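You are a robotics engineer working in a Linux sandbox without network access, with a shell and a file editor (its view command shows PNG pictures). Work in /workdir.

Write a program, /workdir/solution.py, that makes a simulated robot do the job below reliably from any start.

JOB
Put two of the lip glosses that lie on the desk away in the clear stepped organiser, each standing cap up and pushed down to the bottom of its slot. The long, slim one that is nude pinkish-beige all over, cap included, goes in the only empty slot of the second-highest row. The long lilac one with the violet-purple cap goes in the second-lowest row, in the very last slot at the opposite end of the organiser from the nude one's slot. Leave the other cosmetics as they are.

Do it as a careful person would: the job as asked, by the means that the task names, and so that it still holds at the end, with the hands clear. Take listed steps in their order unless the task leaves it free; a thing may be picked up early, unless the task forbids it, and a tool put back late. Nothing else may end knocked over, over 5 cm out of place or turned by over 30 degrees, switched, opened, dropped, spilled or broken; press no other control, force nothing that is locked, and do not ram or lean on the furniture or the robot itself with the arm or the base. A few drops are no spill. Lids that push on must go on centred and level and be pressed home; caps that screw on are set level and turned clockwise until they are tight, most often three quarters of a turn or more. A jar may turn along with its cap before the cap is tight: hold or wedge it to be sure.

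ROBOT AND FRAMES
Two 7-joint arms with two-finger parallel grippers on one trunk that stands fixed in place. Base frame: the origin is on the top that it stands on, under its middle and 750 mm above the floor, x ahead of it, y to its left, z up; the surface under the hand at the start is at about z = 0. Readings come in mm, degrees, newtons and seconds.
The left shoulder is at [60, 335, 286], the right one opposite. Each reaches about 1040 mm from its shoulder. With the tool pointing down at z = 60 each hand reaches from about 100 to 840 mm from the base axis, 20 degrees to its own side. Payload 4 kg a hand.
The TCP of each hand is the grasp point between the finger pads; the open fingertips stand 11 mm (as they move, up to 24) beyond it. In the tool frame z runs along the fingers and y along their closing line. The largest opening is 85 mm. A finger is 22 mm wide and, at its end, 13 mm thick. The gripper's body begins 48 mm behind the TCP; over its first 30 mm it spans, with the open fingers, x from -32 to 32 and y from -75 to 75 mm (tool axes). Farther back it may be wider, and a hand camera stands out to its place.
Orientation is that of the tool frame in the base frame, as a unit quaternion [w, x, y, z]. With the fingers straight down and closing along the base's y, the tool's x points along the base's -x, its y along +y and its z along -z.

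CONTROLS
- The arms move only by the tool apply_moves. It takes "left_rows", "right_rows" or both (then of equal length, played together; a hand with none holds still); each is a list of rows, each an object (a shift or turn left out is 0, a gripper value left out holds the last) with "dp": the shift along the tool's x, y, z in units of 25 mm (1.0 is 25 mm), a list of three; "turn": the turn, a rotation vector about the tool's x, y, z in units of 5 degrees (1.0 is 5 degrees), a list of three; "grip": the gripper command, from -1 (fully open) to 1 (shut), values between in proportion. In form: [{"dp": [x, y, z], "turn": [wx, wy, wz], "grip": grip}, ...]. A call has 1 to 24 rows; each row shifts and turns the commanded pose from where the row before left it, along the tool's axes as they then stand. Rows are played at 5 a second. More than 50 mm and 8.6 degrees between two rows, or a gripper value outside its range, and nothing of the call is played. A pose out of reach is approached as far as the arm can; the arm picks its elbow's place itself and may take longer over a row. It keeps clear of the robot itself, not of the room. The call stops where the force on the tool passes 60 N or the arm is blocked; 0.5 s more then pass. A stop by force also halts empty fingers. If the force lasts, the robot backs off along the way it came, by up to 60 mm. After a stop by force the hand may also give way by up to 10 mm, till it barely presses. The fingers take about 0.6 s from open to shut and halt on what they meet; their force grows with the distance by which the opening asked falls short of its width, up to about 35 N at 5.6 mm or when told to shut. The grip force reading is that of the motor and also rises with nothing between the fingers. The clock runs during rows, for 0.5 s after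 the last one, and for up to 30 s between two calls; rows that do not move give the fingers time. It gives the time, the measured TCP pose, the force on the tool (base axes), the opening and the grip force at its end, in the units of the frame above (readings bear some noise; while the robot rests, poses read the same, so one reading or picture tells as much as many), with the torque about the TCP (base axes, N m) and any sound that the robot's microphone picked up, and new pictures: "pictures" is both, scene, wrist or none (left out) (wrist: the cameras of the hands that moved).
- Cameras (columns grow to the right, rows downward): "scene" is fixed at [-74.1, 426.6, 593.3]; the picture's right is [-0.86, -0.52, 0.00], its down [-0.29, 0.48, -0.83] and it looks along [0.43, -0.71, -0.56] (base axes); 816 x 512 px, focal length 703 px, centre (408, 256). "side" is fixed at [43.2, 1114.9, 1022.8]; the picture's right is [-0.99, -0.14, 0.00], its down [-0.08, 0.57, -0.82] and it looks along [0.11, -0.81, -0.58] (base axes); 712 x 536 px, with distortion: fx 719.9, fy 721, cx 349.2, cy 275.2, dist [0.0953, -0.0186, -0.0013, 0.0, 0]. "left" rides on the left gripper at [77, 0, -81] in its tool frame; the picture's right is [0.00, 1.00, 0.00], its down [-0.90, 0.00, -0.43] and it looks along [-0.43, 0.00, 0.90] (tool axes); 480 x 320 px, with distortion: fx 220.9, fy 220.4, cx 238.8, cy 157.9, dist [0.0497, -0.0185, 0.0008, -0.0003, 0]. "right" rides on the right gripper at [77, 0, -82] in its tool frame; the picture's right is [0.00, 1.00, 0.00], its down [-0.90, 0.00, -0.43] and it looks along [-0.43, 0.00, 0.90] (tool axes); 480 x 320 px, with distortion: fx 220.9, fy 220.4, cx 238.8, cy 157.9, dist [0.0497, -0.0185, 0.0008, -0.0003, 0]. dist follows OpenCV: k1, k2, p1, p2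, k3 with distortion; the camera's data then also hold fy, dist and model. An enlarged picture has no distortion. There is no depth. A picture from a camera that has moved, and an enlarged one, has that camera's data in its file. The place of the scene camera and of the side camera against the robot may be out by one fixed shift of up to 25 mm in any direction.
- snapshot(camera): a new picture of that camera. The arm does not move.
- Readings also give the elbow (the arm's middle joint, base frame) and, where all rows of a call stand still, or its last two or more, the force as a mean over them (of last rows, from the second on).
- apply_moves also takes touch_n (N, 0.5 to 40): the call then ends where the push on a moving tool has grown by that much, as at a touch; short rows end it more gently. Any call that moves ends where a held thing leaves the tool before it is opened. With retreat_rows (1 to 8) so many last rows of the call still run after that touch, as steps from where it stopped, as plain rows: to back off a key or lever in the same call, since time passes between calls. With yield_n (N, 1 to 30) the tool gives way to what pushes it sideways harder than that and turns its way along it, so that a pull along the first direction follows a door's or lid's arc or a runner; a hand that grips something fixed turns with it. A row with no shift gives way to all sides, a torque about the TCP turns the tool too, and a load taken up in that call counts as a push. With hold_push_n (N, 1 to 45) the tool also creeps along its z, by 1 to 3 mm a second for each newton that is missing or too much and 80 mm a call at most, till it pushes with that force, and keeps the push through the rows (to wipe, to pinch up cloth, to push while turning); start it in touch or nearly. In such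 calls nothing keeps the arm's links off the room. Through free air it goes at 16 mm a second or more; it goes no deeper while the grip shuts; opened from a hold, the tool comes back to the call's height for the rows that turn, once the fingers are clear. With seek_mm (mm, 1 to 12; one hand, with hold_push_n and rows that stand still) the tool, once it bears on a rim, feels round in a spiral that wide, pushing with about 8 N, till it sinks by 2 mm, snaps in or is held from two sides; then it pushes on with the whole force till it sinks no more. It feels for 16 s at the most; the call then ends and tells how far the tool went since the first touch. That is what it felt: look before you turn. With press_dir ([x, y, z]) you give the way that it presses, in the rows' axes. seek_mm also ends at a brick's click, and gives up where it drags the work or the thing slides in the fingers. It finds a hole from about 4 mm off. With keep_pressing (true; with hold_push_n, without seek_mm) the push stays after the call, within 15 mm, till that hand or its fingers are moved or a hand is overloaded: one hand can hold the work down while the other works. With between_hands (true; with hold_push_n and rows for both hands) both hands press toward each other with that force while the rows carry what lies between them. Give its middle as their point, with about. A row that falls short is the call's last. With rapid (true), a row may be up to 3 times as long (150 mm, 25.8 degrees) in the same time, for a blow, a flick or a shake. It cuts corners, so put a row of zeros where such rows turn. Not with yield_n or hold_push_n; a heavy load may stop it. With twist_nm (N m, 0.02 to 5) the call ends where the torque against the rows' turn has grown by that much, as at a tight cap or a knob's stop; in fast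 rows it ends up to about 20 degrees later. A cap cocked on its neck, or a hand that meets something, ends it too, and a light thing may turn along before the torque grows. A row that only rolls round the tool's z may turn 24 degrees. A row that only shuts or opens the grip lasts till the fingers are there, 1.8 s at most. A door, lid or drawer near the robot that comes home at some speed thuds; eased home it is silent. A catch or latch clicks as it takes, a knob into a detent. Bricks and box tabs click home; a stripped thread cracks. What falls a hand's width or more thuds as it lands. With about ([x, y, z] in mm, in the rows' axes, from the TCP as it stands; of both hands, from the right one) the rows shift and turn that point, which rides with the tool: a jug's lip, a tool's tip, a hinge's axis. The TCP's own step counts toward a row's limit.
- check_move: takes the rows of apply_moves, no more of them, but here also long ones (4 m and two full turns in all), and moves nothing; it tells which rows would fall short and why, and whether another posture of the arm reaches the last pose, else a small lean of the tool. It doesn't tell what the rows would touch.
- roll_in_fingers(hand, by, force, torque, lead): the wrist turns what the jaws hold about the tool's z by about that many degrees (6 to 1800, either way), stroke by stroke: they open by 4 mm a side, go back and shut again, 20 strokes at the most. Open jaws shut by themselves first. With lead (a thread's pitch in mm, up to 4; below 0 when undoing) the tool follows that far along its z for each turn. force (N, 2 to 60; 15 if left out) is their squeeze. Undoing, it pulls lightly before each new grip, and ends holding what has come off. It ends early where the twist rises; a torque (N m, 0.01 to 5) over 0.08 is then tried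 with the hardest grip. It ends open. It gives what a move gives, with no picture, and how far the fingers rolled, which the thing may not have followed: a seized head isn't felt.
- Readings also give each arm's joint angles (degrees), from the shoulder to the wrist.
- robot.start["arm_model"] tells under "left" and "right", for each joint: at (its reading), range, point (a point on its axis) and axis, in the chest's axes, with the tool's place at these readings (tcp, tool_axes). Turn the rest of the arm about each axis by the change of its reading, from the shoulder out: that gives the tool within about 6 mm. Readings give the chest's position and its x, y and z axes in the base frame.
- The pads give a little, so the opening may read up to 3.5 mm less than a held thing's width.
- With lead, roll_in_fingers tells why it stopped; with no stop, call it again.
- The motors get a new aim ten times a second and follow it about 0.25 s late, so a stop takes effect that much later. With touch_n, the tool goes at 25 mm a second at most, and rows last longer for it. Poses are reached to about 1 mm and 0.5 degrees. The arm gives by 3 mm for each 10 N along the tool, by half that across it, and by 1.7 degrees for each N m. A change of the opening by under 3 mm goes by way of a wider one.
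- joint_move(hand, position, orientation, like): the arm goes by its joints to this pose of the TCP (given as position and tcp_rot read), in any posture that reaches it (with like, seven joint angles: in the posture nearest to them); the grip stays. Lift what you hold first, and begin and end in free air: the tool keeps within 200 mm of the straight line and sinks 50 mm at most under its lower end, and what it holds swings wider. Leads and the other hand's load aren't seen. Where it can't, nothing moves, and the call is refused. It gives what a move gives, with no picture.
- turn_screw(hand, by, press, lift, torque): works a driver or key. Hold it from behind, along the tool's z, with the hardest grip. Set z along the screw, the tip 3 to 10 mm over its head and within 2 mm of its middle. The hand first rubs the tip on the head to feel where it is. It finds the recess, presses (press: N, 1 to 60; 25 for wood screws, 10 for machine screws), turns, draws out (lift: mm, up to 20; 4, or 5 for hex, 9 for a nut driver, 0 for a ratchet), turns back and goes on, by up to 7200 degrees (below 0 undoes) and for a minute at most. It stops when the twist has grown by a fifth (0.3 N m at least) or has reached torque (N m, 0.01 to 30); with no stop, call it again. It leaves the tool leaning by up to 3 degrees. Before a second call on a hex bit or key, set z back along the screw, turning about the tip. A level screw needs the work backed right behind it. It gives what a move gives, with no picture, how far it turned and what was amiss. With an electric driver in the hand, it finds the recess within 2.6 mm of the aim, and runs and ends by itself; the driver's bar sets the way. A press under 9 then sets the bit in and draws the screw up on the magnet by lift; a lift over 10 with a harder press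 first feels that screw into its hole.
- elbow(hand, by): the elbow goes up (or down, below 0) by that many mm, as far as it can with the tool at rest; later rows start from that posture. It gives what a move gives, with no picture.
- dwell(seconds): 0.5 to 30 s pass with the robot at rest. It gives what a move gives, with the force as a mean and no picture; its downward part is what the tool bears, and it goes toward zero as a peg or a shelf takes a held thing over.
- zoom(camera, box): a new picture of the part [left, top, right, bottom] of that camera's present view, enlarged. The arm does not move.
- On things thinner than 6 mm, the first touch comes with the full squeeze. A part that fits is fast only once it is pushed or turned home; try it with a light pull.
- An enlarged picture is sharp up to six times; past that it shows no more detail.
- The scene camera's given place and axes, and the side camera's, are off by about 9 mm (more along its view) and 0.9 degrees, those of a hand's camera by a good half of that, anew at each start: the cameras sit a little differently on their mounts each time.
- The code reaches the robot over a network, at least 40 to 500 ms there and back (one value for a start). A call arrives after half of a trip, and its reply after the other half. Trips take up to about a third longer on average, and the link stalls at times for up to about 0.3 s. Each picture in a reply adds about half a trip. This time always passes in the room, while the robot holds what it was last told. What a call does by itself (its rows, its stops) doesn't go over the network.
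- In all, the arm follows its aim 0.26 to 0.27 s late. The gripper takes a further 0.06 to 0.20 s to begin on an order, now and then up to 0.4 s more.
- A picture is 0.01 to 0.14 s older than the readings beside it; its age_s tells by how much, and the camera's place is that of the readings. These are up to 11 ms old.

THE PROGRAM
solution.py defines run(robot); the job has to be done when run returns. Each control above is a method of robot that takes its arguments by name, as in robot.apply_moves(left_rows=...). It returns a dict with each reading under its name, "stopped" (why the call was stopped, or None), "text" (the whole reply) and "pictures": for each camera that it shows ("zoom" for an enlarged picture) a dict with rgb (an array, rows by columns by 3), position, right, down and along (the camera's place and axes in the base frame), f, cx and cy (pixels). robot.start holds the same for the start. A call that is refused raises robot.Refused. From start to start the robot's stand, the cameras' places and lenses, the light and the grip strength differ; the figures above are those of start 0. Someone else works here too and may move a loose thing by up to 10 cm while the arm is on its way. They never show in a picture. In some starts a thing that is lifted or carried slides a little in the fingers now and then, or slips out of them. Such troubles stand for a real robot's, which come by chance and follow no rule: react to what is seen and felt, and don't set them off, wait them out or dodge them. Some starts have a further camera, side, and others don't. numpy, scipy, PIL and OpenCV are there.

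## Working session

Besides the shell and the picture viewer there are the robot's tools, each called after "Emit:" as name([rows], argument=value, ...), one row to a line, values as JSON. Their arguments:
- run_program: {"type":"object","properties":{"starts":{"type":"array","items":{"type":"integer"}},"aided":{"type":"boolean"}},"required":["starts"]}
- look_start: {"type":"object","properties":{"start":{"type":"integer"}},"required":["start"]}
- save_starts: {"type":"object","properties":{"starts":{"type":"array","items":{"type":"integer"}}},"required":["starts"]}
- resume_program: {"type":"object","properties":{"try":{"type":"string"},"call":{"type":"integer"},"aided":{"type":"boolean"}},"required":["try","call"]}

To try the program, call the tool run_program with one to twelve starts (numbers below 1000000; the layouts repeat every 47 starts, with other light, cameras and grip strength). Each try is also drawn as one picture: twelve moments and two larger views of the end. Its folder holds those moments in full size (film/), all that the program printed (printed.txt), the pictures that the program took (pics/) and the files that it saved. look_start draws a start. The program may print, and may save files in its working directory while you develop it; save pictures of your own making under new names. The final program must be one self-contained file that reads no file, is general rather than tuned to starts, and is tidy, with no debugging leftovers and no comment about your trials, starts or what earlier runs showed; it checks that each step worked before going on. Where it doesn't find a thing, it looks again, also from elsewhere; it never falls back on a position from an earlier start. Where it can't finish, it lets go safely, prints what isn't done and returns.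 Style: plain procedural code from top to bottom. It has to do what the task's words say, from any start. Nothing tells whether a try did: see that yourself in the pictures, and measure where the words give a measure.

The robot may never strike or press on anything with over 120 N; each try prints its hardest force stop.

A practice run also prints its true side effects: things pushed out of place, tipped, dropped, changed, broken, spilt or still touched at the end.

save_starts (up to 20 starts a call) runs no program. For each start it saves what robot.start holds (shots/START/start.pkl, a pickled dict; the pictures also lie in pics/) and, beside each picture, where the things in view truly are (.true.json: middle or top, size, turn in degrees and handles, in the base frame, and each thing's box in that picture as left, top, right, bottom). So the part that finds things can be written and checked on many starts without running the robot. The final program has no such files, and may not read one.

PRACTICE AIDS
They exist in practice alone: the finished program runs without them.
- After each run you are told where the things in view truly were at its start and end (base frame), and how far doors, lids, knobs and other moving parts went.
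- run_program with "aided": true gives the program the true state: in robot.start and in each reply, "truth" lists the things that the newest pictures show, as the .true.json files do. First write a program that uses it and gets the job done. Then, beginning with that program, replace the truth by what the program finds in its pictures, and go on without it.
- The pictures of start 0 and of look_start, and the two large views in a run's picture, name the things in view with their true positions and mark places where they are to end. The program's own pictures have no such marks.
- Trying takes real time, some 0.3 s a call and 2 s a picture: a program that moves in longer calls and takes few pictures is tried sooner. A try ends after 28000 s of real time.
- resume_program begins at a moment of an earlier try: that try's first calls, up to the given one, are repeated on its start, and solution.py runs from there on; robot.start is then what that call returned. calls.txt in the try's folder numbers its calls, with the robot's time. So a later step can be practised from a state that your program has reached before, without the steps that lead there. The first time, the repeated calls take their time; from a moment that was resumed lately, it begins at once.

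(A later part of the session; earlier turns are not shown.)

```bash
cd /workdir; cat dev/p2_rack.py; cat dev/p3_gloss.py; cat dev/debug.py
```

```text
# ---------------------------------------------------------------- the organiser
# Its pose, "rack", is x, y and the heading from its low side to its high side.

BAR_PLACES = (0.2, 0.4, 0.6, 0.8)


def rim_point(rack, column, row):
    """Points of the rim, counted in slots from the low left corner."""
    column, row = np.broadcast_arrays(np.asarray(column, float), np.asarray(row, float))
    return (np.array([rack[0], rack[1], 0.0])
            + (column[..., None] - COLUMNS / 2) * PITCH * level(rack[2] - 90)
            + (row[..., None] - ROWS / 2) * PITCH * level(rack[2])
            + np.interp(row, range(ROWS + 1), RIM_Z)[..., None] * UP)


def slot_floor(rack, column, row):
    return np.append(rim_point(rack, column + 0.5, row + 0.5)[:2], FLOOR_Z[row])


def in_rack_axes(rack, points):
    """Distances from the organiser's middle: along its rows, and toward its high side."""
    offset = points - np.array([rack[0], rack[1], 0.0])
    return offset @ level(rack[2] - 90), offset @ level(rack[2])


def rim_samples(fractions, rows):
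    """Places on the rim's bars of the lowest rows: column, row, and 1 on a bar along a row."""
    return np.array([(c, r + k, 0) for c in range(COLUMNS + 1) for r in range(rows) for k in fractions]
                    + [(c + k, r, 1) for c in range(COLUMNS) for r in range(rows + 1) for k in fractions])


def rack_candidates(shot, middle, reach, headings):
    """Poses near middle at which the rim of the two open rows lies on thin bright lines."""
    step, border = 1.5, 66
    span = np.array(reach) + border * step
    bars = rim_samples((0.25, 0.5, 0.75), 2)
    smooth = cv2.GaussianBlur(shot["light"], (0, 0), shot["f"] / 500)
    curvature = {}
    for row in np.unique(bars[:, 1]):
        grid = floor_grid((middle[0] - span[0], middle[0] + span[0]),
                          (middle[1] - span[1], middle[1] + span[1]), step,
                          np.interp(row, range(ROWS + 1), RIM_Z))
        light = sample(smooth, project(shot, grid))
        curvature[row] = [np.nan_to_num(gaussian_filter(light, 1.0, order=order))
                          for order in ((2, 0), (1, 1), (0, 2))]
    size = np.array(grid.shape[:2]) - 2 * border
    best, best_heading = np.zeros(size), np.zeros(size)
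    for angle in headings:
        c, s = level(angle)[:2]
        offsets = np.round(rim_point((0, 0, angle), bars[:, 0], bars[:, 1])[:, :2] / step).astype(int) + border
        score = np.zeros(size, np.float32)
        for row, (xx, xy, yy) in curvature.items():
            along_heading = c * c * xx + 2 * c * s * xy + s * s * yy
            along_rows = xx + yy - along_heading
            across, along = (along_heading, along_rows) if row % 1 == 0 else (along_rows, along_heading)
            line = np.clip(-across - np.abs(along), 0, 0.015)
            for i, j in offsets[bars[:, 1] == row]:
                score += line[i:i + size[0], j:j + size[1]]
        best_heading[score > best] = angle
        best = np.maximum(best, score)
    poses = []
    for _ in range(4):
        i, j = np.unravel_index(best.argmax(), best.shape)
        poses.append(np.append(grid[i + border, j + border, :2], best_heading[i, j]))
        best[max(i - 8, 0):i + 9, max(j - 8, 0):j + 9] = 0
    return poses


def trace_rim(shot, rack, reach):
    """Where the picture shows the rim's bars, within reach of where the pose puts them."""
    bars = rim_samples(BAR_PLACES, ROWS)
    points = rim_point(rack, bars[:, 0], bars[:, 1])
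    pixels = project(shot, points)
    ahead = rim_point(rack, bars[:, 0] + 0.01 * bars[:, 2], bars[:, 1] + 0.01 * (1 - bars[:, 2]))
    along = unit(project(shot, ahead) - pixels)
    across = along[:, ::-1] * (1, -1)
    scale = shot["f"] / np.linalg.norm(points - shot["position"], axis=1)
    offsets = np.arange(-reach - 1.6, reach + 1.61, 0.1)
    profile = np.mean([sample(shot["light"], pixels[:, None] + scale[:, None, None]
                              * (offsets[:, None] * across[:, None] + k * along[:, None]))
                       for k in (-1.6, -0.8, 0.0, 0.8, 1.6)], axis=0)
    profile = gaussian_filter1d(profile, 3.5, axis=1, mode="nearest")
    ridge = np.nan_to_num(profile[:, 16:-16] - np.maximum(profile[:, :-32], profile[:, 32:]))
    seen = ridge.max(axis=1) > 0.05
    found = pixels + across * (offsets[16:-16][ridge.argmax(axis=1)] * scale)[:, None]
    return bars[seen], found[seen], (across / scale[:, None])[seen]


def rim_misfit(shot, rack, trace):
    bars, found, across = trace
    return ((project(shot, rim_point(rack, bars[:, 0], bars[:, 1])) - found) * across).sum(axis=1)


def rim_share(shot, rack):
    """The share of the two open rows' rim that the picture shows where the pose puts it."""
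    trace = trace_rim(shot, rack, 2.0)
    good = (np.abs(rim_misfit(shot, rack, trace)) < 0.6) & (trace[0][:, 1] <= 2)
    return good.sum() / len(rim_samples(BAR_PLACES, 2))


def fit_rim(shots, rack, traces, free_mount):
    """Refine the organiser's pose, and the camera's mounting error if it is free, on the rim."""
    stiffness = np.array([0.05] * 3 + [0.5] * 3) if free_mount else np.full(6, 100.0)
    x = np.concatenate([np.zeros(6), rack])

    def misfit(x):
        return np.concatenate([rim_misfit(corrected(shot, x[:6]), x[6:], trace)
                               for shot, trace in zip(shots, traces)] + [x[:6] * stiffness, (x[6:] - rack) / 100])

    for reach in (4.0, 2.5, 1.5, 1.5):
        x = least_squares(misfit, x, loss="soft_l1" if reach > 3 else "cauchy", f_scale=reach / 6, max_nfev=30).x
        traces = [trace_rim(corrected(shot, x[:6]), x[6:], reach) for shot in shots]
    return x[:6], x[6:], min(rim_share(corrected(shot, x[:6]), x[6:]) for shot in shots)


def find_rack(shot, middle, reach, headings, free_mount):
    """The best pose of the organiser in one shot, the rim's share, and the rim as traced."""
    fits = [fit_rim([shot], pose, [trace_rim(shot, pose, 4.0)], free_mount)
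            for pose in rack_candidates(shot, middle, reach, headings)]
    mount, rack, share = max(fits, key=lambda fit: fit[2])
    return rack, share, trace_rim(corrected(shot, mount), rack, 1.5)


def slot_colour(shots, rack, column, row):
    """How coloured the middle of a slot looks in the least hidden view; near 0 when empty."""
    around = np.array([[0, 0, 0], [3, 0, 0], [-3, 0, 0], [0, 3, 0], [0, -3, 0]])
    points = slot_floor(rack, column, row) + np.arange(8, 50, 2)[:, None, None] * UP + around
    return min(np.nan_to_num(np.linalg.norm(sample(shot["tint"], project(shot, points)), axis=2), nan=1.0).mean()
               for shot in shots)


# ---------------------------------------------------------------- the glosses
# A gloss's pose is the middle of its foot and the unit axis from there to the cap.

def radius_at(gloss, along):
    return np.interp(along, (0, gloss["seam"], gloss["length"]), gloss["radii"])


def ends_of(gloss, foot, axis):
    return np.array([foot, foot + gloss["length"] * axis])


def likeness(shot, gloss):
    """Per pixel, 0 to 1: how near its tint is to the gloss's, or to a somewhat deeper one."""
    if gloss["name"] not in shot:
        tint = np.float32(gloss["tint"])
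        nearest = np.clip(shot["tint"] @ tint / (tint @ tint), 1.0, 1.4)[..., None] * tint
        shot[gloss["name"]] = np.exp(-((shot["tint"] - nearest) ** 2).sum(axis=2) / (2 * 0.085 ** 2))
    return shot[gloss["name"]]


def lying_candidates(shot, gloss, x_range, y_range):
    """Bars of the gloss's colour and size on the desk, best first: middle and direction."""
    step, radius = 1.5, gloss["radii"][1]
    half = (gloss["length"] - gloss["coloured_from"]) / 2
    grid = floor_grid(x_range, y_range, step, radius)
    like = np.nan_to_num(sample(cv2.blur(likeness(shot, gloss), (2, 2), anchor=(0, 0)), project(shot, grid) - 0.5))
    offsets = floor_grid((-75, 76), (-75, 76), step, 0.0)
    best, best_heading = np.zeros(like.shape), np.zeros(like.shape)
    for angle in range(0, 180, 4):
        along, across = np.abs(offsets @ level(angle)), np.abs(offsets @ level(angle + 90))
        inside = (along < half) & (across < 0.7 * radius)
        beside = (along < half) & (across > radius + 3) & (across < radius + 8)
        beyond = (along > half + 2) & (along < half + 12) & (across < 0.7 * radius)
        kernel = inside / inside.sum() - 0.8 * beside / beside.sum() - 0.2 * beyond / beyond.sum()
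        score = cv2.filter2D(like, -1, kernel.astype(np.float32), borderType=cv2.BORDER_CONSTANT)
        best_heading[score > best] = angle
        best = np.maximum(best, score)
    found = []
    while best.max() > 0.3 and len(found) < 3:
        i, j = np.unravel_index(best.argmax(), best.shape)
        found.append((grid[i, j], level(best_heading[i, j])))
        best[np.linalg.norm(grid - grid[i, j], axis=2) < half] = 0
    return found


def facing(shot, foot, axis):
    """Unit vectors square to the axis: toward the camera, and across the view."""
    offset = shot["position"] - foot
    toward = unit(offset - (offset @ axis) * axis)
    return toward, np.cross(axis, toward)


def trace_middle(shot, gloss, foot, axis, stations, reach):
    """The gloss's middle line in the picture: stations seen, their pixels, mm per pixel across."""
    across = facing(shot, foot, axis)[1]
    offsets = np.arange(-reach - 16, reach + 16.01, 0.2)
    centres = foot + stations[:, None] * axis
    points = centres[:, None] + offsets[:, None] * across
    like, light = (np.mean([sample(image, project(shot, points + k * axis)) for k in (-1.5, 0, 1.5)], axis=0)
                   for image in (likeness(shot, gloss), shot["light"]))
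    like = np.nan_to_num(like)
    edge = np.abs(np.nan_to_num(gaussian_filter1d(light, 1.5, axis=1, order=1))) * 5
    shifts = np.flatnonzero(np.abs(offsets) <= reach)
    seen, found = [], []
    for n, radius in enumerate(radius_at(gloss, stations)):
        r = int(round(radius / 0.2))
        total = np.concatenate([[0], np.cumsum(like[n])])
        inside = (total[shifts + r + 1] - total[shifts - r]) / (2 * r + 1)
        around = (total[shifts + r + 16] - total[shifts - r - 15] - inside * (2 * r + 1)) / 30
        sides = np.minimum(edge[n, shifts - r], 0.3) + np.minimum(edge[n, shifts + r], 0.3)
        best = (inside - 0.7 * around + 0.25 * sides).argmax()
        if inside[best] - 0.7 * around[best] > 0.25:
            seen.append(n)
            found.append(points[n, shifts[best]])
    if not seen:
        return stations[:0], np.zeros((0, 2)), np.zeros((0, 2))
    pixels = project(shot, np.array(found))
    normal = unit(project(shot, np.array(found) + axis) - pixels)[:, ::-1] * (1, -1)
    per_mm = ((project(shot, np.array(found) + across) - pixels) * normal).sum(axis=1)
    return stations[seen], pixels, normal / per_mm[:, None]


def mark_point(shot, gloss, foot, axis, station):
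    """The point of the seam, or of an end's outline, that the camera sees at this station."""
    outward = (station == gloss["length"]) * 1.0 - (station == 0)
    middle = foot + station * axis
    face_seen = outward * (shot["position"] - middle) @ axis > 0
    return middle + (-1 if face_seen else 1) * radius_at(gloss, station) * facing(shot, foot, axis)[0]


def mark_strength(shot, gloss, foot, axis, station, shifts):
    """For each shift along the axis, how clearly the seam or an end shows there; 1 is clear."""
    point = mark_point(shot, gloss, foot, axis, station)
    pixel_size = 1 / np.linalg.norm(project(shot, point + axis) - project(shot, point))
    band = np.arange(-2.5, 2.6, 0.5)[:, None] * facing(shot, foot, axis)[1]
    like = likeness(shot, gloss)

    def profile(image, offset):
        values = sample(image, project(shot, point + (shifts + offset)[:, None, None] * axis + band))
        return gaussian_filter1d(values.mean(axis=1), 2.0, mode="nearest")

    gap = max(1.5, 3 * pixel_size)
    if station == gloss["seam"]:
        before, after = (profile(shot["light"], offset) - profile(shot["light"], 0) for offset in (-gap, gap))
        line = np.maximum(np.minimum(before, after), np.minimum(-before, -after))
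        return np.nan_to_num(line / 0.1 * (np.minimum(profile(like, -gap), profile(like, gap)) > 0.25))
    steps = [profile(like, -k * gap) - profile(like, k * gap) for k in (0.3, 0.8, 1.5, 2.2)]
    return np.nan_to_num(np.mean(steps, axis=0) / 0.6 * (1 if station else -1))


def trace_marks(shots, gloss, foot, axis, stations, reach):
    """The seam and ends that agree on one shift: shot, station, pixel, mm per pixel, strength."""
    shifts = np.arange(-reach, reach + 0.01, 0.1)
    pairs = list(product(shots, stations))
    strengths = np.array([mark_strength(shot, gloss, foot, axis, station, shifts) for shot, station in pairs])
    agreement = gaussian_filter1d(maximum_filter1d(strengths.clip(0, 1), 15).sum(axis=0), 5.0, mode="nearest")
    strengths *= np.abs(shifts - shifts[agreement.argmax()]) < 2.0
    marks = []
    for (shot, station), strength in zip(pairs, strengths):
        if strength.max() > 0.4:
            point = mark_point(shot, gloss, foot, axis, station) + shifts[strength.argmax()] * axis
            step = project(shot, point + axis) - project(shot, point)
            marks.append((shot, station, project(shot, point), step / (step @ step), min(strength.max(), 1)))
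    return marks


def fit_gloss(shots, gloss, foot, axis, expect, reach, hidden=(-1, -1)):
    """Fit a pose to the shots, leaving out a hidden stretch of the gloss.

    expect(foot, axis) gives the misfits of what is known beforehand. Returns foot, axis,
    the share of the body that is seen as fitted, and how many of its marks are seen.
    """
    stations, mark_stations = (at[(at < hidden[0]) | (at > hidden[1])] for at in (
        np.arange(gloss["coloured_from"] + 5, gloss["length"] - 3, 4.0), np.array([0, gloss["seam"], gloss["length"]])))
    first_foot, first_axis = foot, axis
    sideways = np.array(facing(shots[0], foot, axis))

    def pose(x):
        return first_foot + x[:3], unit(first_axis + x[3:] @ sideways / 100)

    def misfits(x):
        foot, axis = pose(x)
        lines = [((project(shot, foot + at[:, None] * axis) - pixels) * per_pixel).sum(axis=1)
                 for shot, (at, pixels, per_pixel) in zip(shots, middles)]
        slides = [(strength, (project(shot, mark_point(shot, gloss, foot, axis, at)) - pixel) @ per_pixel)
                  for shot, at, pixel, per_pixel, strength in marks]
        slide = sum(strength * offset for strength, offset in slides) if marks else x[:3] @ first_axis
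        return np.concatenate(lines), np.concatenate([[slide], expect(foot, axis), x / 30])

    def all_misfits(x):
        lines, others = misfits(x)
        return np.concatenate([lines / (1 + (lines / softness) ** 2) ** 0.35, others])

    x, marks = np.zeros(5), []
    for stage, width in enumerate((reach, 4.0, 2.0)):
        softness = width / 3
        middles = [trace_middle(shot, gloss, *pose(x), stations, width) for shot in shots]
        if stage > 0:
            marks = trace_marks(shots, gloss, *pose(x), mark_stations, reach)
        x = least_squares(all_misfits, x, max_nfev=40).x
    share = (np.abs(misfits(x)[0]) < 1.0).sum() / (len(stations) * len(shots))
    return *pose(x), share, sum(mark[4] for mark in marks)


def fit_lying(shots, gloss, middle, direction):
    """The pose of a gloss on the desk or on other things, its cap's end told by the marks; or None."""
    def heights(foot, axis):
        return ends_of(gloss, foot, axis)[:, 2] - gloss["radii"][::2]

    to_middle = (gloss["length"] + gloss["coloured_from"]) / 2
    fits = [fit_gloss(shots, gloss, middle - to_middle * axis, axis, lambda *pose: heights(*pose) / 20, 11.0)
            for axis in (direction, -direction)]
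    worse, better = sorted(fits, key=lambda fit: fit[3])
    if better[2] < 0.6 or better[3] < max(worse[3] + 0.5, 2.6):
        return None
    if heights(*better[:2]).max() < 8:
        better = fit_gloss(shots, gloss, *better[:2], lambda *pose: 5 * heights(*pose), 5.0)
    return better[:2]


def best_shown(shots, gloss, feet, axes):
    """Of many poses, the foot and axis of the one that the gloss's colour covers best in every shot."""
    stations = np.arange(gloss["coloured_from"] + 2, gloss["length"] + 12, 4.0)
    points = feet[:, None] + stations[:, None] * axes[:, None]
    weights = np.where(stations < gloss["length"], 1.0, -1.0)
    scores = [np.nan_to_num(sample(cv2.GaussianBlur(likeness(shot, gloss), (0, 0), 3), project(shot, points))) @ weights
              for shot in shots]
    best = np.prod(np.maximum(scores, 0), axis=0).argmax()
    return feet[best], axes[best]


def fit_standing(shots, gloss, rack, slots):
    """The pose of the gloss if it stands or leans in one of these slots, else None."""
    leans = floor_grid((-0.6, 0.61), (-0.6, 0.61), 0.06, 1.0).reshape(-1, 3)
    axes = np.tile(unit(leans), (len(slots), 1))
    feet = np.repeat([slot_floor(rack, *slot) for slot in slots], len(leans), axis=0) + 14 * (UP - axes)
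    points = feet[:, None] + np.arange(30, gloss["length"] - 3, 5.0)[:, None] * axes[:, None]
    like = [np.nan_to_num(sample(cv2.GaussianBlur(likeness(shot, gloss), (0, 0), 4), project(shot, points)))
            for shot in shots]
    best = np.min(like, axis=0).mean(axis=1).argmax()
    foot, axis, share, marks = fit_gloss(shots, gloss, feet[best], axes[best],
                                         lambda foot, axis: (foot - feet[best]) / 10, 10.0, (0, 20))
    return (foot, axis) if share > 0.55 and marks > 1.2 and np.linalg.norm(foot - feet[best]) < 16 else None


# ======== development wrapper (not part of the final program)
import pickle as _pk, time as _tm, traceback as _tb
np.set_printoptions(precision=1, suppress=True, linewidth=200)
_LOG = open('log.txt', 'w'); _S = dict(depth=0, truth=None, t=0, n=0, now=None); _SHOTS = []
def _say(*a): print(f"{_S['n']:3d} {_S['t']:6.1f}", ' ' * _S['depth'], *a, file=_LOG, flush=True)
def _truth():
    t = _S['truth']
    if t is None: return ''
    t = t if isinstance(t, list) else t['things']
    return ' | '.join(f"{x['name'][:9]} {x.get('centre', x.get('top'))} y{x['yaw']} t{x.get('tilt', '')}" for x in t
                      if x['name'] in ('slim nude lip gloss', 'lilac lip gloss', 'second row first slot'))
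class _Robot:
    def __init__(s, r): s.r = r; s.start = r.start; s.Refused = r.Refused
    def __getattr__(s, name):
        def f(**k):
            out = getattr(s.r, name)(**k); _S['n'] += 1
            _S['t'] = out.get('time', _S['t']); _S['truth'] = out.get('truth', _S['truth'])
            if name == 'zoom': _SHOTS.append((_S['n'], k, out['pictures']['zoom'], _S['now'], _S['truth']))
            if name == 'apply_moves':
                h = 'left' if 'left_rows' in k else 'right'; _S['now'] = {a: b for a, b in out.items() if a != 'pictures'}
                extra = [l for l in out['text'].split('\n') if not l.startswith(('time', 'left_', 'right_', 'chest', 'truth', 'left joints', 'right joints'))]
                _say('.', h[0], len(k[h + '_rows']), np.array(out[h + '_position']), 'w', out[h + '_gripper_width'], 'F', np.array(out[h + '_ft_force']),
                     'q', np.array(out[h + '_joint angles']).round().astype(int), '#', _truth(), '##', ' '.join(extra)[:260])
            if name == 'joint_move': _say('JOINT_MOVE', np.round(out[k['hand'] + '_joint angles']))
            return out
        return f
def _short(v):
    if isinstance(v, dict): return v.get('name', 'shot')
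    if isinstance(v, (tuple, list)): return '(' + ', '.join(_short(x) for x in v[:8]) + ')'
    if isinstance(v, np.ndarray): return (np.array2string(v, precision=3 if np.abs(v).max() <= 1 else 1) if 0 < v.size <= 6 else 'arr')
    if isinstance(v, (float, np.floating)): return f'{v:.2f}'
    return '' if isinstance(v, SimpleNamespace) or callable(v) else str(v)
def _wrap(name):
    g = globals()[name]
    def f(*a, **k):
        t = _tm.process_time(); _S['depth'] += 1
        try: out = g(*a, **k)
        except Setback as e:
            _S['depth'] -= 1; _say('!', name, 'SETBACK', e); raise
        _S['depth'] -= 1
        if name == 'calibrate': _SHOTS.append((-1, dict(a[0].mount), dict(a[0].grey), a[0].rack))
        _say('>', name, '=', _short(out), f'[{_tm.process_time() - t:.1f}s]', *(['rack', _short(a[0].rack), 'mount', _short(a[0].mount['left']), _short(a[0].mount['right']), a[0].grey] if name == 'calibrate' else []),
             *(['rack', _short(a[0].rack)] if name == 'follow_rack' else []), *([_short(list(a[0].held.values()))] if name in ('measure_held', 'pick_up') else []))
        return out
    globals()[name] = f
for _n in WRAP: 
    if _n in globals(): _wrap(_n)
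_run = run
def run(robot):
    _S['truth'] = robot.start.get('truth')
    try: _run(_Robot(robot))
    except Exception: _say(_tb.format_exc()); print(_tb.format_exc()[-600:])
    _pk.dump(_SHOTS, open('shots.pkl', 'wb'))
```

Emit:
run_program(starts=[16,20,21,23,38,19], aided=true)

```text
start 16: the program ran to its end; ended at 349 s after 180 calls; force stops 0; side effects: none; picture: runs/014_start16/film.png
truly, at the start (base frame, mm): slim nude lip gloss middle [364.0, 126.0, 7.0], turned -83.0 degrees; third row sixth slot top [402.0, -29.0, 16.0], turned -89.0 degrees; lilac lip gloss middle [266.0, 95.0, 8.0], turned -6.0 degrees; second row first slot top [375.0, 100.0, 8.0], turned -89.0 degrees; brick-red lip gloss wand middle [428.0, -30.0, 95.0], turned -90.0 degrees; pink rosette lip gloss wand middle [427.0, 26.0, 102.0], turned -90.0 degrees; grey-blue click pen button middle [598.0, 476.0, 168.0], slid to -0.0 (shut 0.0, open 5.0); dove-topped lip gloss wand middle [428.0, -4.0, 93.0], turned -90.0 degrees; white and lime pen button middle [614.0, 463.0, 166.0], slid to -0.0 (shut 0.0, open 5.0); green-capped pen cap middle [552.0, 442.0, 123.0], turned -59.0 degrees; lilac highlighter pen cap middle [570.0, 415.0, 123.0], turned -58.0 degrees; grey-capped pen cap middle [557.0, 426.0, 119.0], turned -59.0 degrees; pink pearl lip gloss wand middle [402.0, -5.0, 77.0], turned -90.0 degrees; mint pen cap middle [566.0, 471.0, 130.0], turned -59.0 degrees; gold pen cap middle [618.0, 446.0, 148.0], turned -59.0 degrees; dark teal lip gloss wand middle [427.0, 53.0, 103.0], turned -90.0 degrees
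truly, at the end (base frame, mm): slim nude lip gloss middle [402.0, -29.0, 58.0], turned -178.0 degrees; third row sixth slot top [402.0, -29.0, 16.0], turned -89.0 degrees; lilac lip gloss middle [374.0, 100.0, 44.0], turned 155.0 degrees; second row first slot top [375.0, 100.0, 8.0], turned -89.0 degrees; sweet tub lid middle [451.0, -430.0, 109.0], turned -128.0 degrees; green-capped pen cap middle [552.0, 442.0, 123.0], turned -59.0 degrees; grey-capped pen cap middle [557.0, 426.0, 119.0], turned -59.0 degrees; lilac highlighter pen cap middle [570.0, 415.0, 123.0], turned -58.0 degrees; mint pen cap middle [566.0, 471.0, 130.0], turned -59.0 degrees; grey-blue click pen button middle [598.0, 476.0, 168.0], slid to -0.0 (shut 0.0, open 5.0); red sweet tub middle [451.0, -430.0, 56.0], turned -128.0 degrees; cream jar lid middle [298.0, -423.0, 50.0], turned -115.0 degrees; white and lime pen button middle [614.0, 463.0, 166.0], slid to -0.0 (shut 0.0, open 5.0); short black pen cap middle [582.0, 475.0, 123.0], turned -58.0 degrees; gold pen cap middle [618.0, 446.0, 148.0], turned -59.0 degrees; black gel pen cap middle [615.0, 430.0, 138.0], turned -59.0 degrees
truly, parts that move: grey-blue click pen button slides from 0 (shut) to 5 (open) mm: -0 at the start, -0 to -0 on the way, -0 at the end; white and lime pen button slides from 0 (shut) to 5 (open) mm: -0 at the start, -0 to -0 on the way, -0 at the end; powder compact lid turns from 0 (shut) to 100 (open) degrees: 0.1 at the start, 0.1 to 0.1 on the way, 0.1 at the end; grey-blue basket right handle turns from 0 (shut) to 104 (open) degrees: -0 at the start, -0 to -0 on the way, -0 at the end
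The nude gloss stands in its slot.
The lilac gloss stands in its slot.

start 20: the program ran to its end; ended at 482 s after 243 calls; force stops 0; side effects: none; picture: runs/014_start20/film.png
truly, at the start (base frame, mm): slim nude lip gloss middle [364.0, 76.0, 7.0], turned -83.0 degrees; third row sixth slot top [402.0, -79.0, 16.0], turned -89.0 degrees; lilac lip gloss middle [266.0, 45.0, 8.0], turned -6.0 degrees; second row first slot top [375.0, 50.0, 8.0], turned -89.0 degrees; lilac highlighter pen cap middle [570.0, 365.0, 123.0], turned -58.0 degrees; grey-capped pen cap middle [557.0, 376.0, 119.0], turned -59.0 degrees; black gel pen cap middle [615.0, 380.0, 138.0], turned -59.0 degrees; green-capped pen cap middle [552.0, 392.0, 123.0], turned -59.0 degrees; gold pen cap middle [618.0, 396.0, 148.0], turned -59.0 degrees; white and lime pen button middle [614.0, 413.0, 166.0], slid to -0.0 (shut 0.0, open 5.0); grey-blue click pen button middle [598.0, 426.0, 168.0], slid to -0.0 (shut 0.0, open 5.0); pink spotted pen middle [601.0, 368.0, 92.0], turned -59.0 degrees; mint pen cap middle [566.0, 421.0, 130.0], turned -59.0 degrees; white ballpoint pen middle [586.0, 364.0, 74.0], turned -58.0 degrees; short black pen cap middle [581.0, 425.0, 123.0], turned -58.0 degrees; lilac highlighter pen middle [572.0, 368.0, 66.0], turned -58.0 degrees
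truly, at the end (base frame, mm): slim nude lip gloss middle [401.0, -80.0, 58.0], turned -179.0 degrees; third row sixth slot top [402.0, -79.0, 16.0], turned -89.0 degrees; lilac lip gloss middle [375.0, 50.0, 44.0], turned -158.0 degrees; second row first slot top [375.0, 50.0, 8.0], turned -89.0 degrees; sweet tub lid middle [451.0, -480.0, 109.0], turned -128.0 degrees; green-capped pen cap middle [552.0, 392.0, 123.0], turned -59.0 degrees; mint pen cap middle [566.0, 421.0, 130.0], turned -59.0 degrees; grey-capped pen cap middle [557.0, 376.0, 119.0], turned -59.0 degrees; grey-blue click pen button middle [598.0, 426.0, 168.0], slid to -0.0 (shut 0.0, open 5.0); lilac highlighter pen cap middle [570.0, 365.0, 123.0], turned -58.0 degrees; short black pen cap middle [581.0, 425.0, 123.0], turned -58.0 degrees; black sunglasses middle [548.0, -331.0, 94.0], turned -98.0 degrees; white and lime pen button middle [614.0, 413.0, 166.0], slid to -0.0 (shut 0.0, open 5.0); red sweet tub middle [451.0, -480.0, 56.0], turned -128.0 degrees; cream jar lid middle [298.0, -473.0, 50.0], turned -115.0 degrees; gold pen cap middle [618.0, 396.0, 148.0], turned -59.0 degrees
truly, parts that move: white and lime pen button slides from 0 (shut) to 5 (open) mm: -0 at the start, -0 to -0 on the way, -0 at the end; grey-blue click pen button slides from 0 (shut) to 5 (open) mm: -0 at the start, -0 to -0 on the way, -0 at the end; powder compact lid turns from 0 (shut) to 100 (open) degrees: 0.1 at the start, 0.1 to 0.1 on the way, 0.1 at the end
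Setback with the nude gloss: it slipped out of the fingers
The nude gloss stands in its slot.
Setback with the lilac gloss: it slipped out of the fingers
Setback with the lilac gloss: it slipped out of the fingers
The lilac gloss stands in its slot.

start 21: the program ran to its end; ended at 1077 s after 654 calls; force stops 0; side effects: none; picture: runs/014_start21/film.png
truly, at the start (base frame, mm): slim nude lip gloss middle [364.0, 26.0, 7.0], turned -83.0 degrees; third row sixth slot top [402.0, -129.0, 16.0], turned -89.0 degrees; lilac lip gloss middle [266.0, -5.0, 8.0], turned -6.0 degrees; second row first slot top [375.0, 0.0, 8.0], turned -89.0 degrees; brick-red lip gloss wand middle [428.0, -130.0, 95.0], turned -90.0 degrees; grey-blue glasses sleeve middle [593.0, -345.0, 122.0], turned -90.0 degrees; pale pink basket left handle middle [569.0, -290.0, 79.0], turned to -0.0 degrees (shut 0.0, open 104.0); dove-topped lip gloss wand middle [428.0, -104.0, 93.0], turned -90.0 degrees; pink rosette lip gloss wand middle [427.0, -74.0, 102.0], turned -90.0 degrees; small wire sunglasses middle [528.0, -331.0, 65.0], turned -90.0 degrees; black sunglasses middle [548.0, -381.0, 94.0], turned -98.0 degrees; pink pearl lip gloss wand middle [402.0, -105.0, 77.0], turned -90.0 degrees; brick-red lip gloss middle [428.0, -130.0, 71.0], turned -90.0 degrees; beige square lip gloss wand middle [427.0, 0.0, 103.0], turned -90.0 degrees; dark teal lip gloss wand middle [427.0, -47.0, 103.0], turned -90.0 degrees; black-capped terracotta lip gloss wand middle [402.0, -81.0, 78.0], turned -90.0 degrees
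truly, at the end (base frame, mm): slim nude lip gloss middle [315.0, 45.0, 7.0], turned -175.0 degrees; third row sixth slot top [402.0, -129.0, 16.0], turned -89.0 degrees; lilac lip gloss middle [376.0, -1.0, 44.0], turned 136.0 degrees; second row first slot top [375.0, 0.0, 8.0], turned -89.0 degrees; sweet tub lid middle [451.0, -530.0, 109.0], turned -128.0 degrees; green-capped pen cap middle [552.0, 342.0, 123.0], turned -59.0 degrees; mint pen cap middle [566.0, 371.0, 130.0], turned -59.0 degrees; grey-blue click pen button middle [598.0, 376.0, 168.0], slid to -0.0 (shut 0.0, open 5.0); grey-capped pen cap middle [557.0, 326.0, 119.0], turned -59.0 degrees; black sunglasses middle [548.0, -381.0, 94.0], turned -98.0 degrees; short black pen cap middle [581.0, 375.0, 123.0], turned -58.0 degrees; lilac highlighter pen cap middle [570.0, 315.0, 123.0], turned -58.0 degrees; white and lime pen button middle [614.0, 363.0, 166.0], slid to -0.0 (shut 0.0, open 5.0); grey-blue glasses sleeve middle [593.0, -345.0, 122.0], turned -90.0 degrees; gold pen cap middle [618.0, 346.0, 148.0], turned -59.0 degrees; small wire sunglasses middle [528.0, -331.0, 65.0], turned -90.0 degrees
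truly, parts that move: pale pink basket left handle turns from 0 (shut) to 104 (open) degrees: -0 at the start, -0 to -0 on the way, -0 at the end; powder compact lid turns from 0 (shut) to 100 (open) degrees: 0.1 at the start, 0.1 to 0.1 on the way, 0.1 at the end; pale pink basket right handle turns from 0 (shut) to 104 (open) degrees: -0 at the start, -0 to -0 on the way, -0 at the end; grey-blue basket left handle turns from 0 (shut) to 104 (open) degrees: -0 at the start, -0 to -0 on the way, -0 at the end; grey-blue click pen button slides from 0 (shut) to 5 (open) mm: -0 at the start, -0 to -0 on the way, -0 at the end; white and lime pen button slides from 0 (shut) to 5 (open) mm: -0 at the start, -0 to -0 on the way, -0 at the end
Setback with the nude gloss: it slipped out of the fingers
Setback with the nude gloss: it was not found
Setback with the nude gloss: it was not found
Setback with the nude gloss: it was not found
Setback with the nude gloss: it was not found
Setback with the nude gloss: it was not found
Setback with the nude gloss: it was not found
Setback with the nude gloss: it was not found
Setback with the nude gloss: it was not found
Setback with the nude gloss: it was not found
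Not done: the nude gloss is not in its slot.
Setback with the lilac gloss: it slipped out of the fingers
The lilac gloss stands in its slot.

start 23: the program ran to its end; ended at 476 s after 256 calls; force stops 0; side effects: none; picture: runs/014_start23/film.png
truly, at the start (base frame, mm): slim nude lip gloss middle [364.0, 76.0, 7.0], turned -83.0 degrees; third row sixth slot top [402.0, -79.0, 16.0], turned -89.0 degrees; lilac lip gloss middle [266.0, 45.0, 8.0], turned -6.0 degrees; second row first slot top [375.0, 50.0, 8.0], turned -89.0 degrees; lilac highlighter pen cap middle [570.0, 365.0, 123.0], turned -58.0 degrees; grey-capped pen cap middle [557.0, 376.0, 119.0], turned -59.0 degrees; green-capped pen cap middle [552.0, 392.0, 123.0], turned -59.0 degrees; black gel pen cap middle [615.0, 380.0, 138.0], turned -59.0 degrees; mint pen cap middle [566.0, 421.0, 130.0], turned -59.0 degrees; gold pen cap middle [618.0, 396.0, 148.0], turned -59.0 degrees; grey-blue click pen button middle [598.0, 426.0, 168.0], slid to -0.0 (shut 0.0, open 5.0); brick-red lip gloss wand middle [428.0, -80.0, 95.0], turned -90.0 degrees; pink spotted pen middle [601.0, 368.0, 92.0], turned -59.0 degrees; white ballpoint pen middle [586.0, 364.0, 74.0], turned -58.0 degrees; short black pen cap middle [581.0, 425.0, 123.0], turned -58.0 degrees; lilac highlighter pen middle [572.0, 368.0, 66.0], turned -58.0 degrees
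truly, at the end (base frame, mm): slim nude lip gloss middle [402.0, -77.0, 58.0], turned -178.0 degrees; third row sixth slot top [402.0, -77.0, 16.0], turned -90.0 degrees; lilac lip gloss middle [367.0, 309.0, 8.0], turned 33.0 degrees; second row first slot top [376.0, 52.0, 8.0], turned -90.0 degrees; lilac lip gloss wand middle [378.0, 289.0, 9.0], turned 33.0 degrees; blush pink lip gloss wand middle [383.0, 161.0, 9.0], turned -92.0 degrees; blush pink lip gloss middle [363.0, 162.0, 9.0], turned -93.0 degrees; square dusty pink lip gloss middle [402.0, 51.0, 54.0], turned -91.0 degrees; beige square lip gloss middle [428.0, 51.0, 74.0], turned -91.0 degrees; grey-capped pen middle [560.0, 378.0, 64.0], turned -59.0 degrees; coral lip gloss wand middle [299.0, 56.0, 7.0], turned 4.0 degrees; lilac highlighter pen middle [572.0, 368.0, 66.0], turned -58.0 degrees; square dusty pink lip gloss wand middle [402.0, 51.0, 79.0], turned -91.0 degrees; green-capped pen middle [556.0, 392.0, 66.0], turned -59.0 degrees; grey-capped pen cap middle [557.0, 376.0, 119.0], turned -59.0 degrees; beige square lip gloss wand middle [428.0, 51.0, 103.0], turned -91.0 degrees
truly, parts that move: grey-blue click pen button slides from 0 (shut) to 5 (open) mm: -0 at the start, -0 to -0 on the way, -0 at the end; powder compact lid turns from 0 (shut) to 100 (open) degrees: 0.1 at the start, 0.1 to 0.1 on the way, 0.1 at the end
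Setback with the nude gloss: it slipped out of the fingers
Setback with the nude gloss: it slipped out of the fingers
Setback with the nude gloss: it slipped out of the fingers
The nude gloss stands in its slot.
Setback with the lilac gloss: it would not go down into its slot
Setback with the lilac gloss: the wall is in the way
Setback with the lilac gloss: the wall is in the way
Setback with the lilac gloss: the wall is in the way
Setback with the lilac gloss: the wall is in the way
Setback with the lilac gloss: the wall is in the way
Setback with the lilac gloss: the wall is in the way
Setback with the lilac gloss: the wall is in the way
Setback with the lilac gloss: the wall is in the way
Setback with the lilac gloss: the wall is in the way
Setback with the lilac gloss: the wall is in the way
Not done: the lilac gloss is not in its slot.
The right hand is not parked: the wall is in the way

start 38: the program ran to its end; ended at 323 s after 168 calls; force stops 0; side effects: none; picture: runs/014_start38/film.png
truly, at the start (base frame, mm): slim nude lip gloss middle [364.0, 76.0, 7.0], turned -83.0 degrees; third row sixth slot top [402.0, -79.0, 16.0], turned -89.0 degrees; lilac lip gloss middle [266.0, 45.0, 8.0], turned -6.0 degrees; second row first slot top [375.0, 50.0, 8.0], turned -89.0 degrees; beige square lip gloss wand middle [427.0, 50.0, 103.0], turned -90.0 degrees; plum lip gloss wand middle [427.0, 28.0, 103.0], turned -90.0 degrees; square dusty pink lip gloss wand middle [401.0, 49.0, 79.0], turned -90.0 degrees; dark teal lip gloss wand middle [427.0, 3.0, 103.0], turned -90.0 degrees; brick-red lip gloss wand middle [428.0, -80.0, 95.0], turned -90.0 degrees; square mauve-pink lip gloss wand middle [401.0, 23.0, 78.0], turned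 -90.0 degrees; beige square lip gloss middle [427.0, 50.0, 74.0], turned -90.0 degrees; pink rosette lip gloss wand middle [427.0, -24.0, 102.0], turned -90.0 degrees; plum lip gloss middle [427.0, 28.0, 75.0], turned -90.0 degrees; black-capped rosewood lip gloss wand middle [401.0, -5.0, 78.0], turned -90.0 degrees; dove-topped lip gloss wand middle [428.0, -54.0, 93.0], turned -90.0 degrees; square dusty pink lip gloss middle [401.0, 49.0, 54.0], turned -90.0 degrees
truly, at the end (base frame, mm): slim nude lip gloss middle [403.0, -80.0, 58.0], turned -178.0 degrees; third row sixth slot top [402.0, -79.0, 16.0], turned -89.0 degrees; lilac lip gloss middle [376.0, 50.0, 44.0], turned 148.0 degrees; second row first slot top [375.0, 50.0, 8.0], turned -89.0 degrees; sweet tub lid middle [451.0, -480.0, 109.0], turned -128.0 degrees; green-capped pen cap middle [552.0, 392.0, 123.0], turned -59.0 degrees; mint pen cap middle [566.0, 421.0, 130.0], turned -59.0 degrees; grey-capped pen cap middle [557.0, 376.0, 119.0], turned -59.0 degrees; grey-blue click pen button middle [598.0, 426.0, 168.0], slid to -0.0 (shut 0.0, open 5.0); lilac highlighter pen cap middle [570.0, 365.0, 123.0], turned -58.0 degrees; short black pen cap middle [581.0, 425.0, 123.0], turned -58.0 degrees; white and lime pen button middle [614.0, 413.0, 166.0], slid to -0.0 (shut 0.0, open 5.0); black sunglasses middle [548.0, -331.0, 94.0], turned -98.0 degrees; gold pen cap middle [618.0, 396.0, 148.0], turned -59.0 degrees; red sweet tub middle [451.0, -480.0, 56.0], turned -128.0 degrees; cream jar lid middle [298.0, -473.0, 50.0], turned -115.0 degrees
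truly, parts that move: grey-blue click pen button slides from 0 (shut) to 5 (open) mm: -0 at the start, -0 to -0 on the way, -0 at the end; white and lime pen button slides from 0 (shut) to 5 (open) mm: -0 at the start, -0 to -0 on the way, -0 at the end; powder compact lid turns from 0 (shut) to 100 (open) degrees: 0.1 at the start, 0.1 to 0.1 on the way, 0.1 at the end
The nude gloss stands in its slot.
The lilac gloss stands in its slot.

start 19: the program ran to its end; ended at 584 s after 267 calls; force stops 0; side effects: none; picture: runs/014_start19/film.png
truly, at the start (base frame, mm): slim nude lip gloss middle [364.0, 126.0, 7.0], turned -83.0 degrees; third row sixth slot top [402.0, -29.0, 16.0], turned -89.0 degrees; lilac lip gloss middle [266.0, 95.0, 8.0], turned -6.0 degrees; second row first slot top [375.0, 100.0, 8.0], turned -89.0 degrees; white and lime pen button middle [614.0, 463.0, 166.0], slid to -0.0 (shut 0.0, open 5.0); grey-blue click pen button middle [598.0, 476.0, 168.0], slid to -0.0 (shut 0.0, open 5.0); gold pen cap middle [618.0, 446.0, 148.0], turned -59.0 degrees; black gel pen cap middle [615.0, 430.0, 138.0], turned -59.0 degrees; lilac highlighter pen cap middle [570.0, 415.0, 123.0], turned -58.0 degrees; grey-capped pen cap middle [557.0, 426.0, 119.0], turned -59.0 degrees; green-capped pen cap middle [552.0, 442.0, 123.0], turned -59.0 degrees; mint pen cap middle [566.0, 471.0, 130.0], turned -59.0 degrees; short black pen cap middle [582.0, 475.0, 123.0], turned -58.0 degrees; brick-red lip gloss wand middle [428.0, -30.0, 95.0], turned -90.0 degrees; pink spotted pen middle [601.0, 418.0, 92.0], turned -59.0 degrees; pink rosette lip gloss wand middle [427.0, 26.0, 102.0], turned -90.0 degrees
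truly, at the end (base frame, mm): slim nude lip gloss middle [402.0, -30.0, 58.0], turned 2.0 degrees; third row sixth slot top [402.0, -29.0, 16.0], turned -89.0 degrees; lilac lip gloss middle [376.0, 100.0, 44.0], turned 68.0 degrees; second row first slot top [375.0, 100.0, 8.0], turned -89.0 degrees; sweet tub lid middle [451.0, -430.0, 109.0], turned -128.0 degrees; green-capped pen cap middle [552.0, 442.0, 123.0], turned -59.0 degrees; grey-capped pen cap middle [557.0, 426.0, 119.0], turned -59.0 degrees; lilac highlighter pen cap middle [570.0, 415.0, 123.0], turned -58.0 degrees; mint pen cap middle [566.0, 471.0, 130.0], turned -59.0 degrees; grey-blue click pen button middle [598.0, 476.0, 168.0], slid to -0.0 (shut 0.0, open 5.0); red sweet tub middle [451.0, -430.0, 56.0], turned -128.0 degrees; cream jar lid middle [298.0, -423.0, 50.0], turned -115.0 degrees; white and lime pen button middle [614.0, 463.0, 166.0], slid to -0.0 (shut 0.0, open 5.0); short black pen cap middle [582.0, 475.0, 123.0], turned -58.0 degrees; gold pen cap middle [618.0, 446.0, 148.0], turned -59.0 degrees; black gel pen cap middle [615.0, 430.0, 138.0], turned -59.0 degrees
truly, parts that move: white and lime pen button slides from 0 (shut) to 5 (open) mm: -0 at the start, -0 to -0 on the way, -0 at the end; grey-blue click pen button slides from 0 (shut) to 5 (open) mm: -0 at the start, -0 to -0 on the way, -0 at the end; powder compact lid turns from 0 (shut) to 100 (open) degrees: 0.1 at the start, 0.1 to 0.1 on the way, 0.1 at the end
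Setback with the nude gloss: it slipped out of the fingers
The nude gloss stands in its slot.
Setback with the lilac gloss: it slipped out of the fingers
The lilac gloss stands in its slot.
```

```bash
cd /workdir; cat dev/lg.sh; python3 dev/events.py runs/014_start21 runs/014_start23; grep -n "SETBACK" runs/014_start21/log.txt | head -5; grep -n SETBACK runs/014_start23/log.txt | head -20
```

```text
#!/bin/bash
# lg.sh RUN [from] [to] : compact log
awk -v a=${2:-0} -v b=${3:-9999} '$1>=a && $1<=b' /workdir/runs/$1/log.txt | sed -E 's/ \| second ro[^#]*//; s/slim nude/N/; s/lilac lip/L/; s/\.0([],])/\1/g; s/ +/ /g; s/\[ /[/g; s/\. / /g; s/\.\]/]/g' | cut -c1-${W:-190}
== runs/014_start21
76: 69  139.0   ! stand_in_slot SETBACK it slipped out of the fingers
129:129  226.6    ! locate SETBACK it was not found
130:129  226.6   ! take_from_desk SETBACK it was not found
174:181  305.7    ! locate SETBACK it was not found
175:181  305.7   ! take_from_desk SETBACK it was not found
41: 41   83.7    ! lay_down SETBACK it slipped out of the fingers
42: 41   83.7   ! take_from_desk SETBACK it slipped out of the fingers
78: 70  139.0    ! lay_down SETBACK it slipped out of the fingers
79: 70  139.0   ! take_from_desk SETBACK it slipped out of the fingers
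116:100  198.4   ! pass_over SETBACK it slipped out of the fingers
290:250  457.2   ! stand_in_slot SETBACK it would not go down into its slot
299:256  476.2   ! view_standing SETBACK the wall is in the wayTraceback (most recent call last):
  File "/workdir/dev/events.py", line 13, in <module>
    for e in lines(run):
             ~~~~~^^^^^
  File "/workdir/dev/events.py", line 3, in lines
    for l in open(f'/workdir/runs/{run}/log.txt'):
             ~~~~^^^^^^^^^^^^^^^^^^^^^^^^^^^^^^^^
FileNotFoundError: [Errno 2] No such file or directory: '/workdir/runs/runs/014_start21/log.txt'
```

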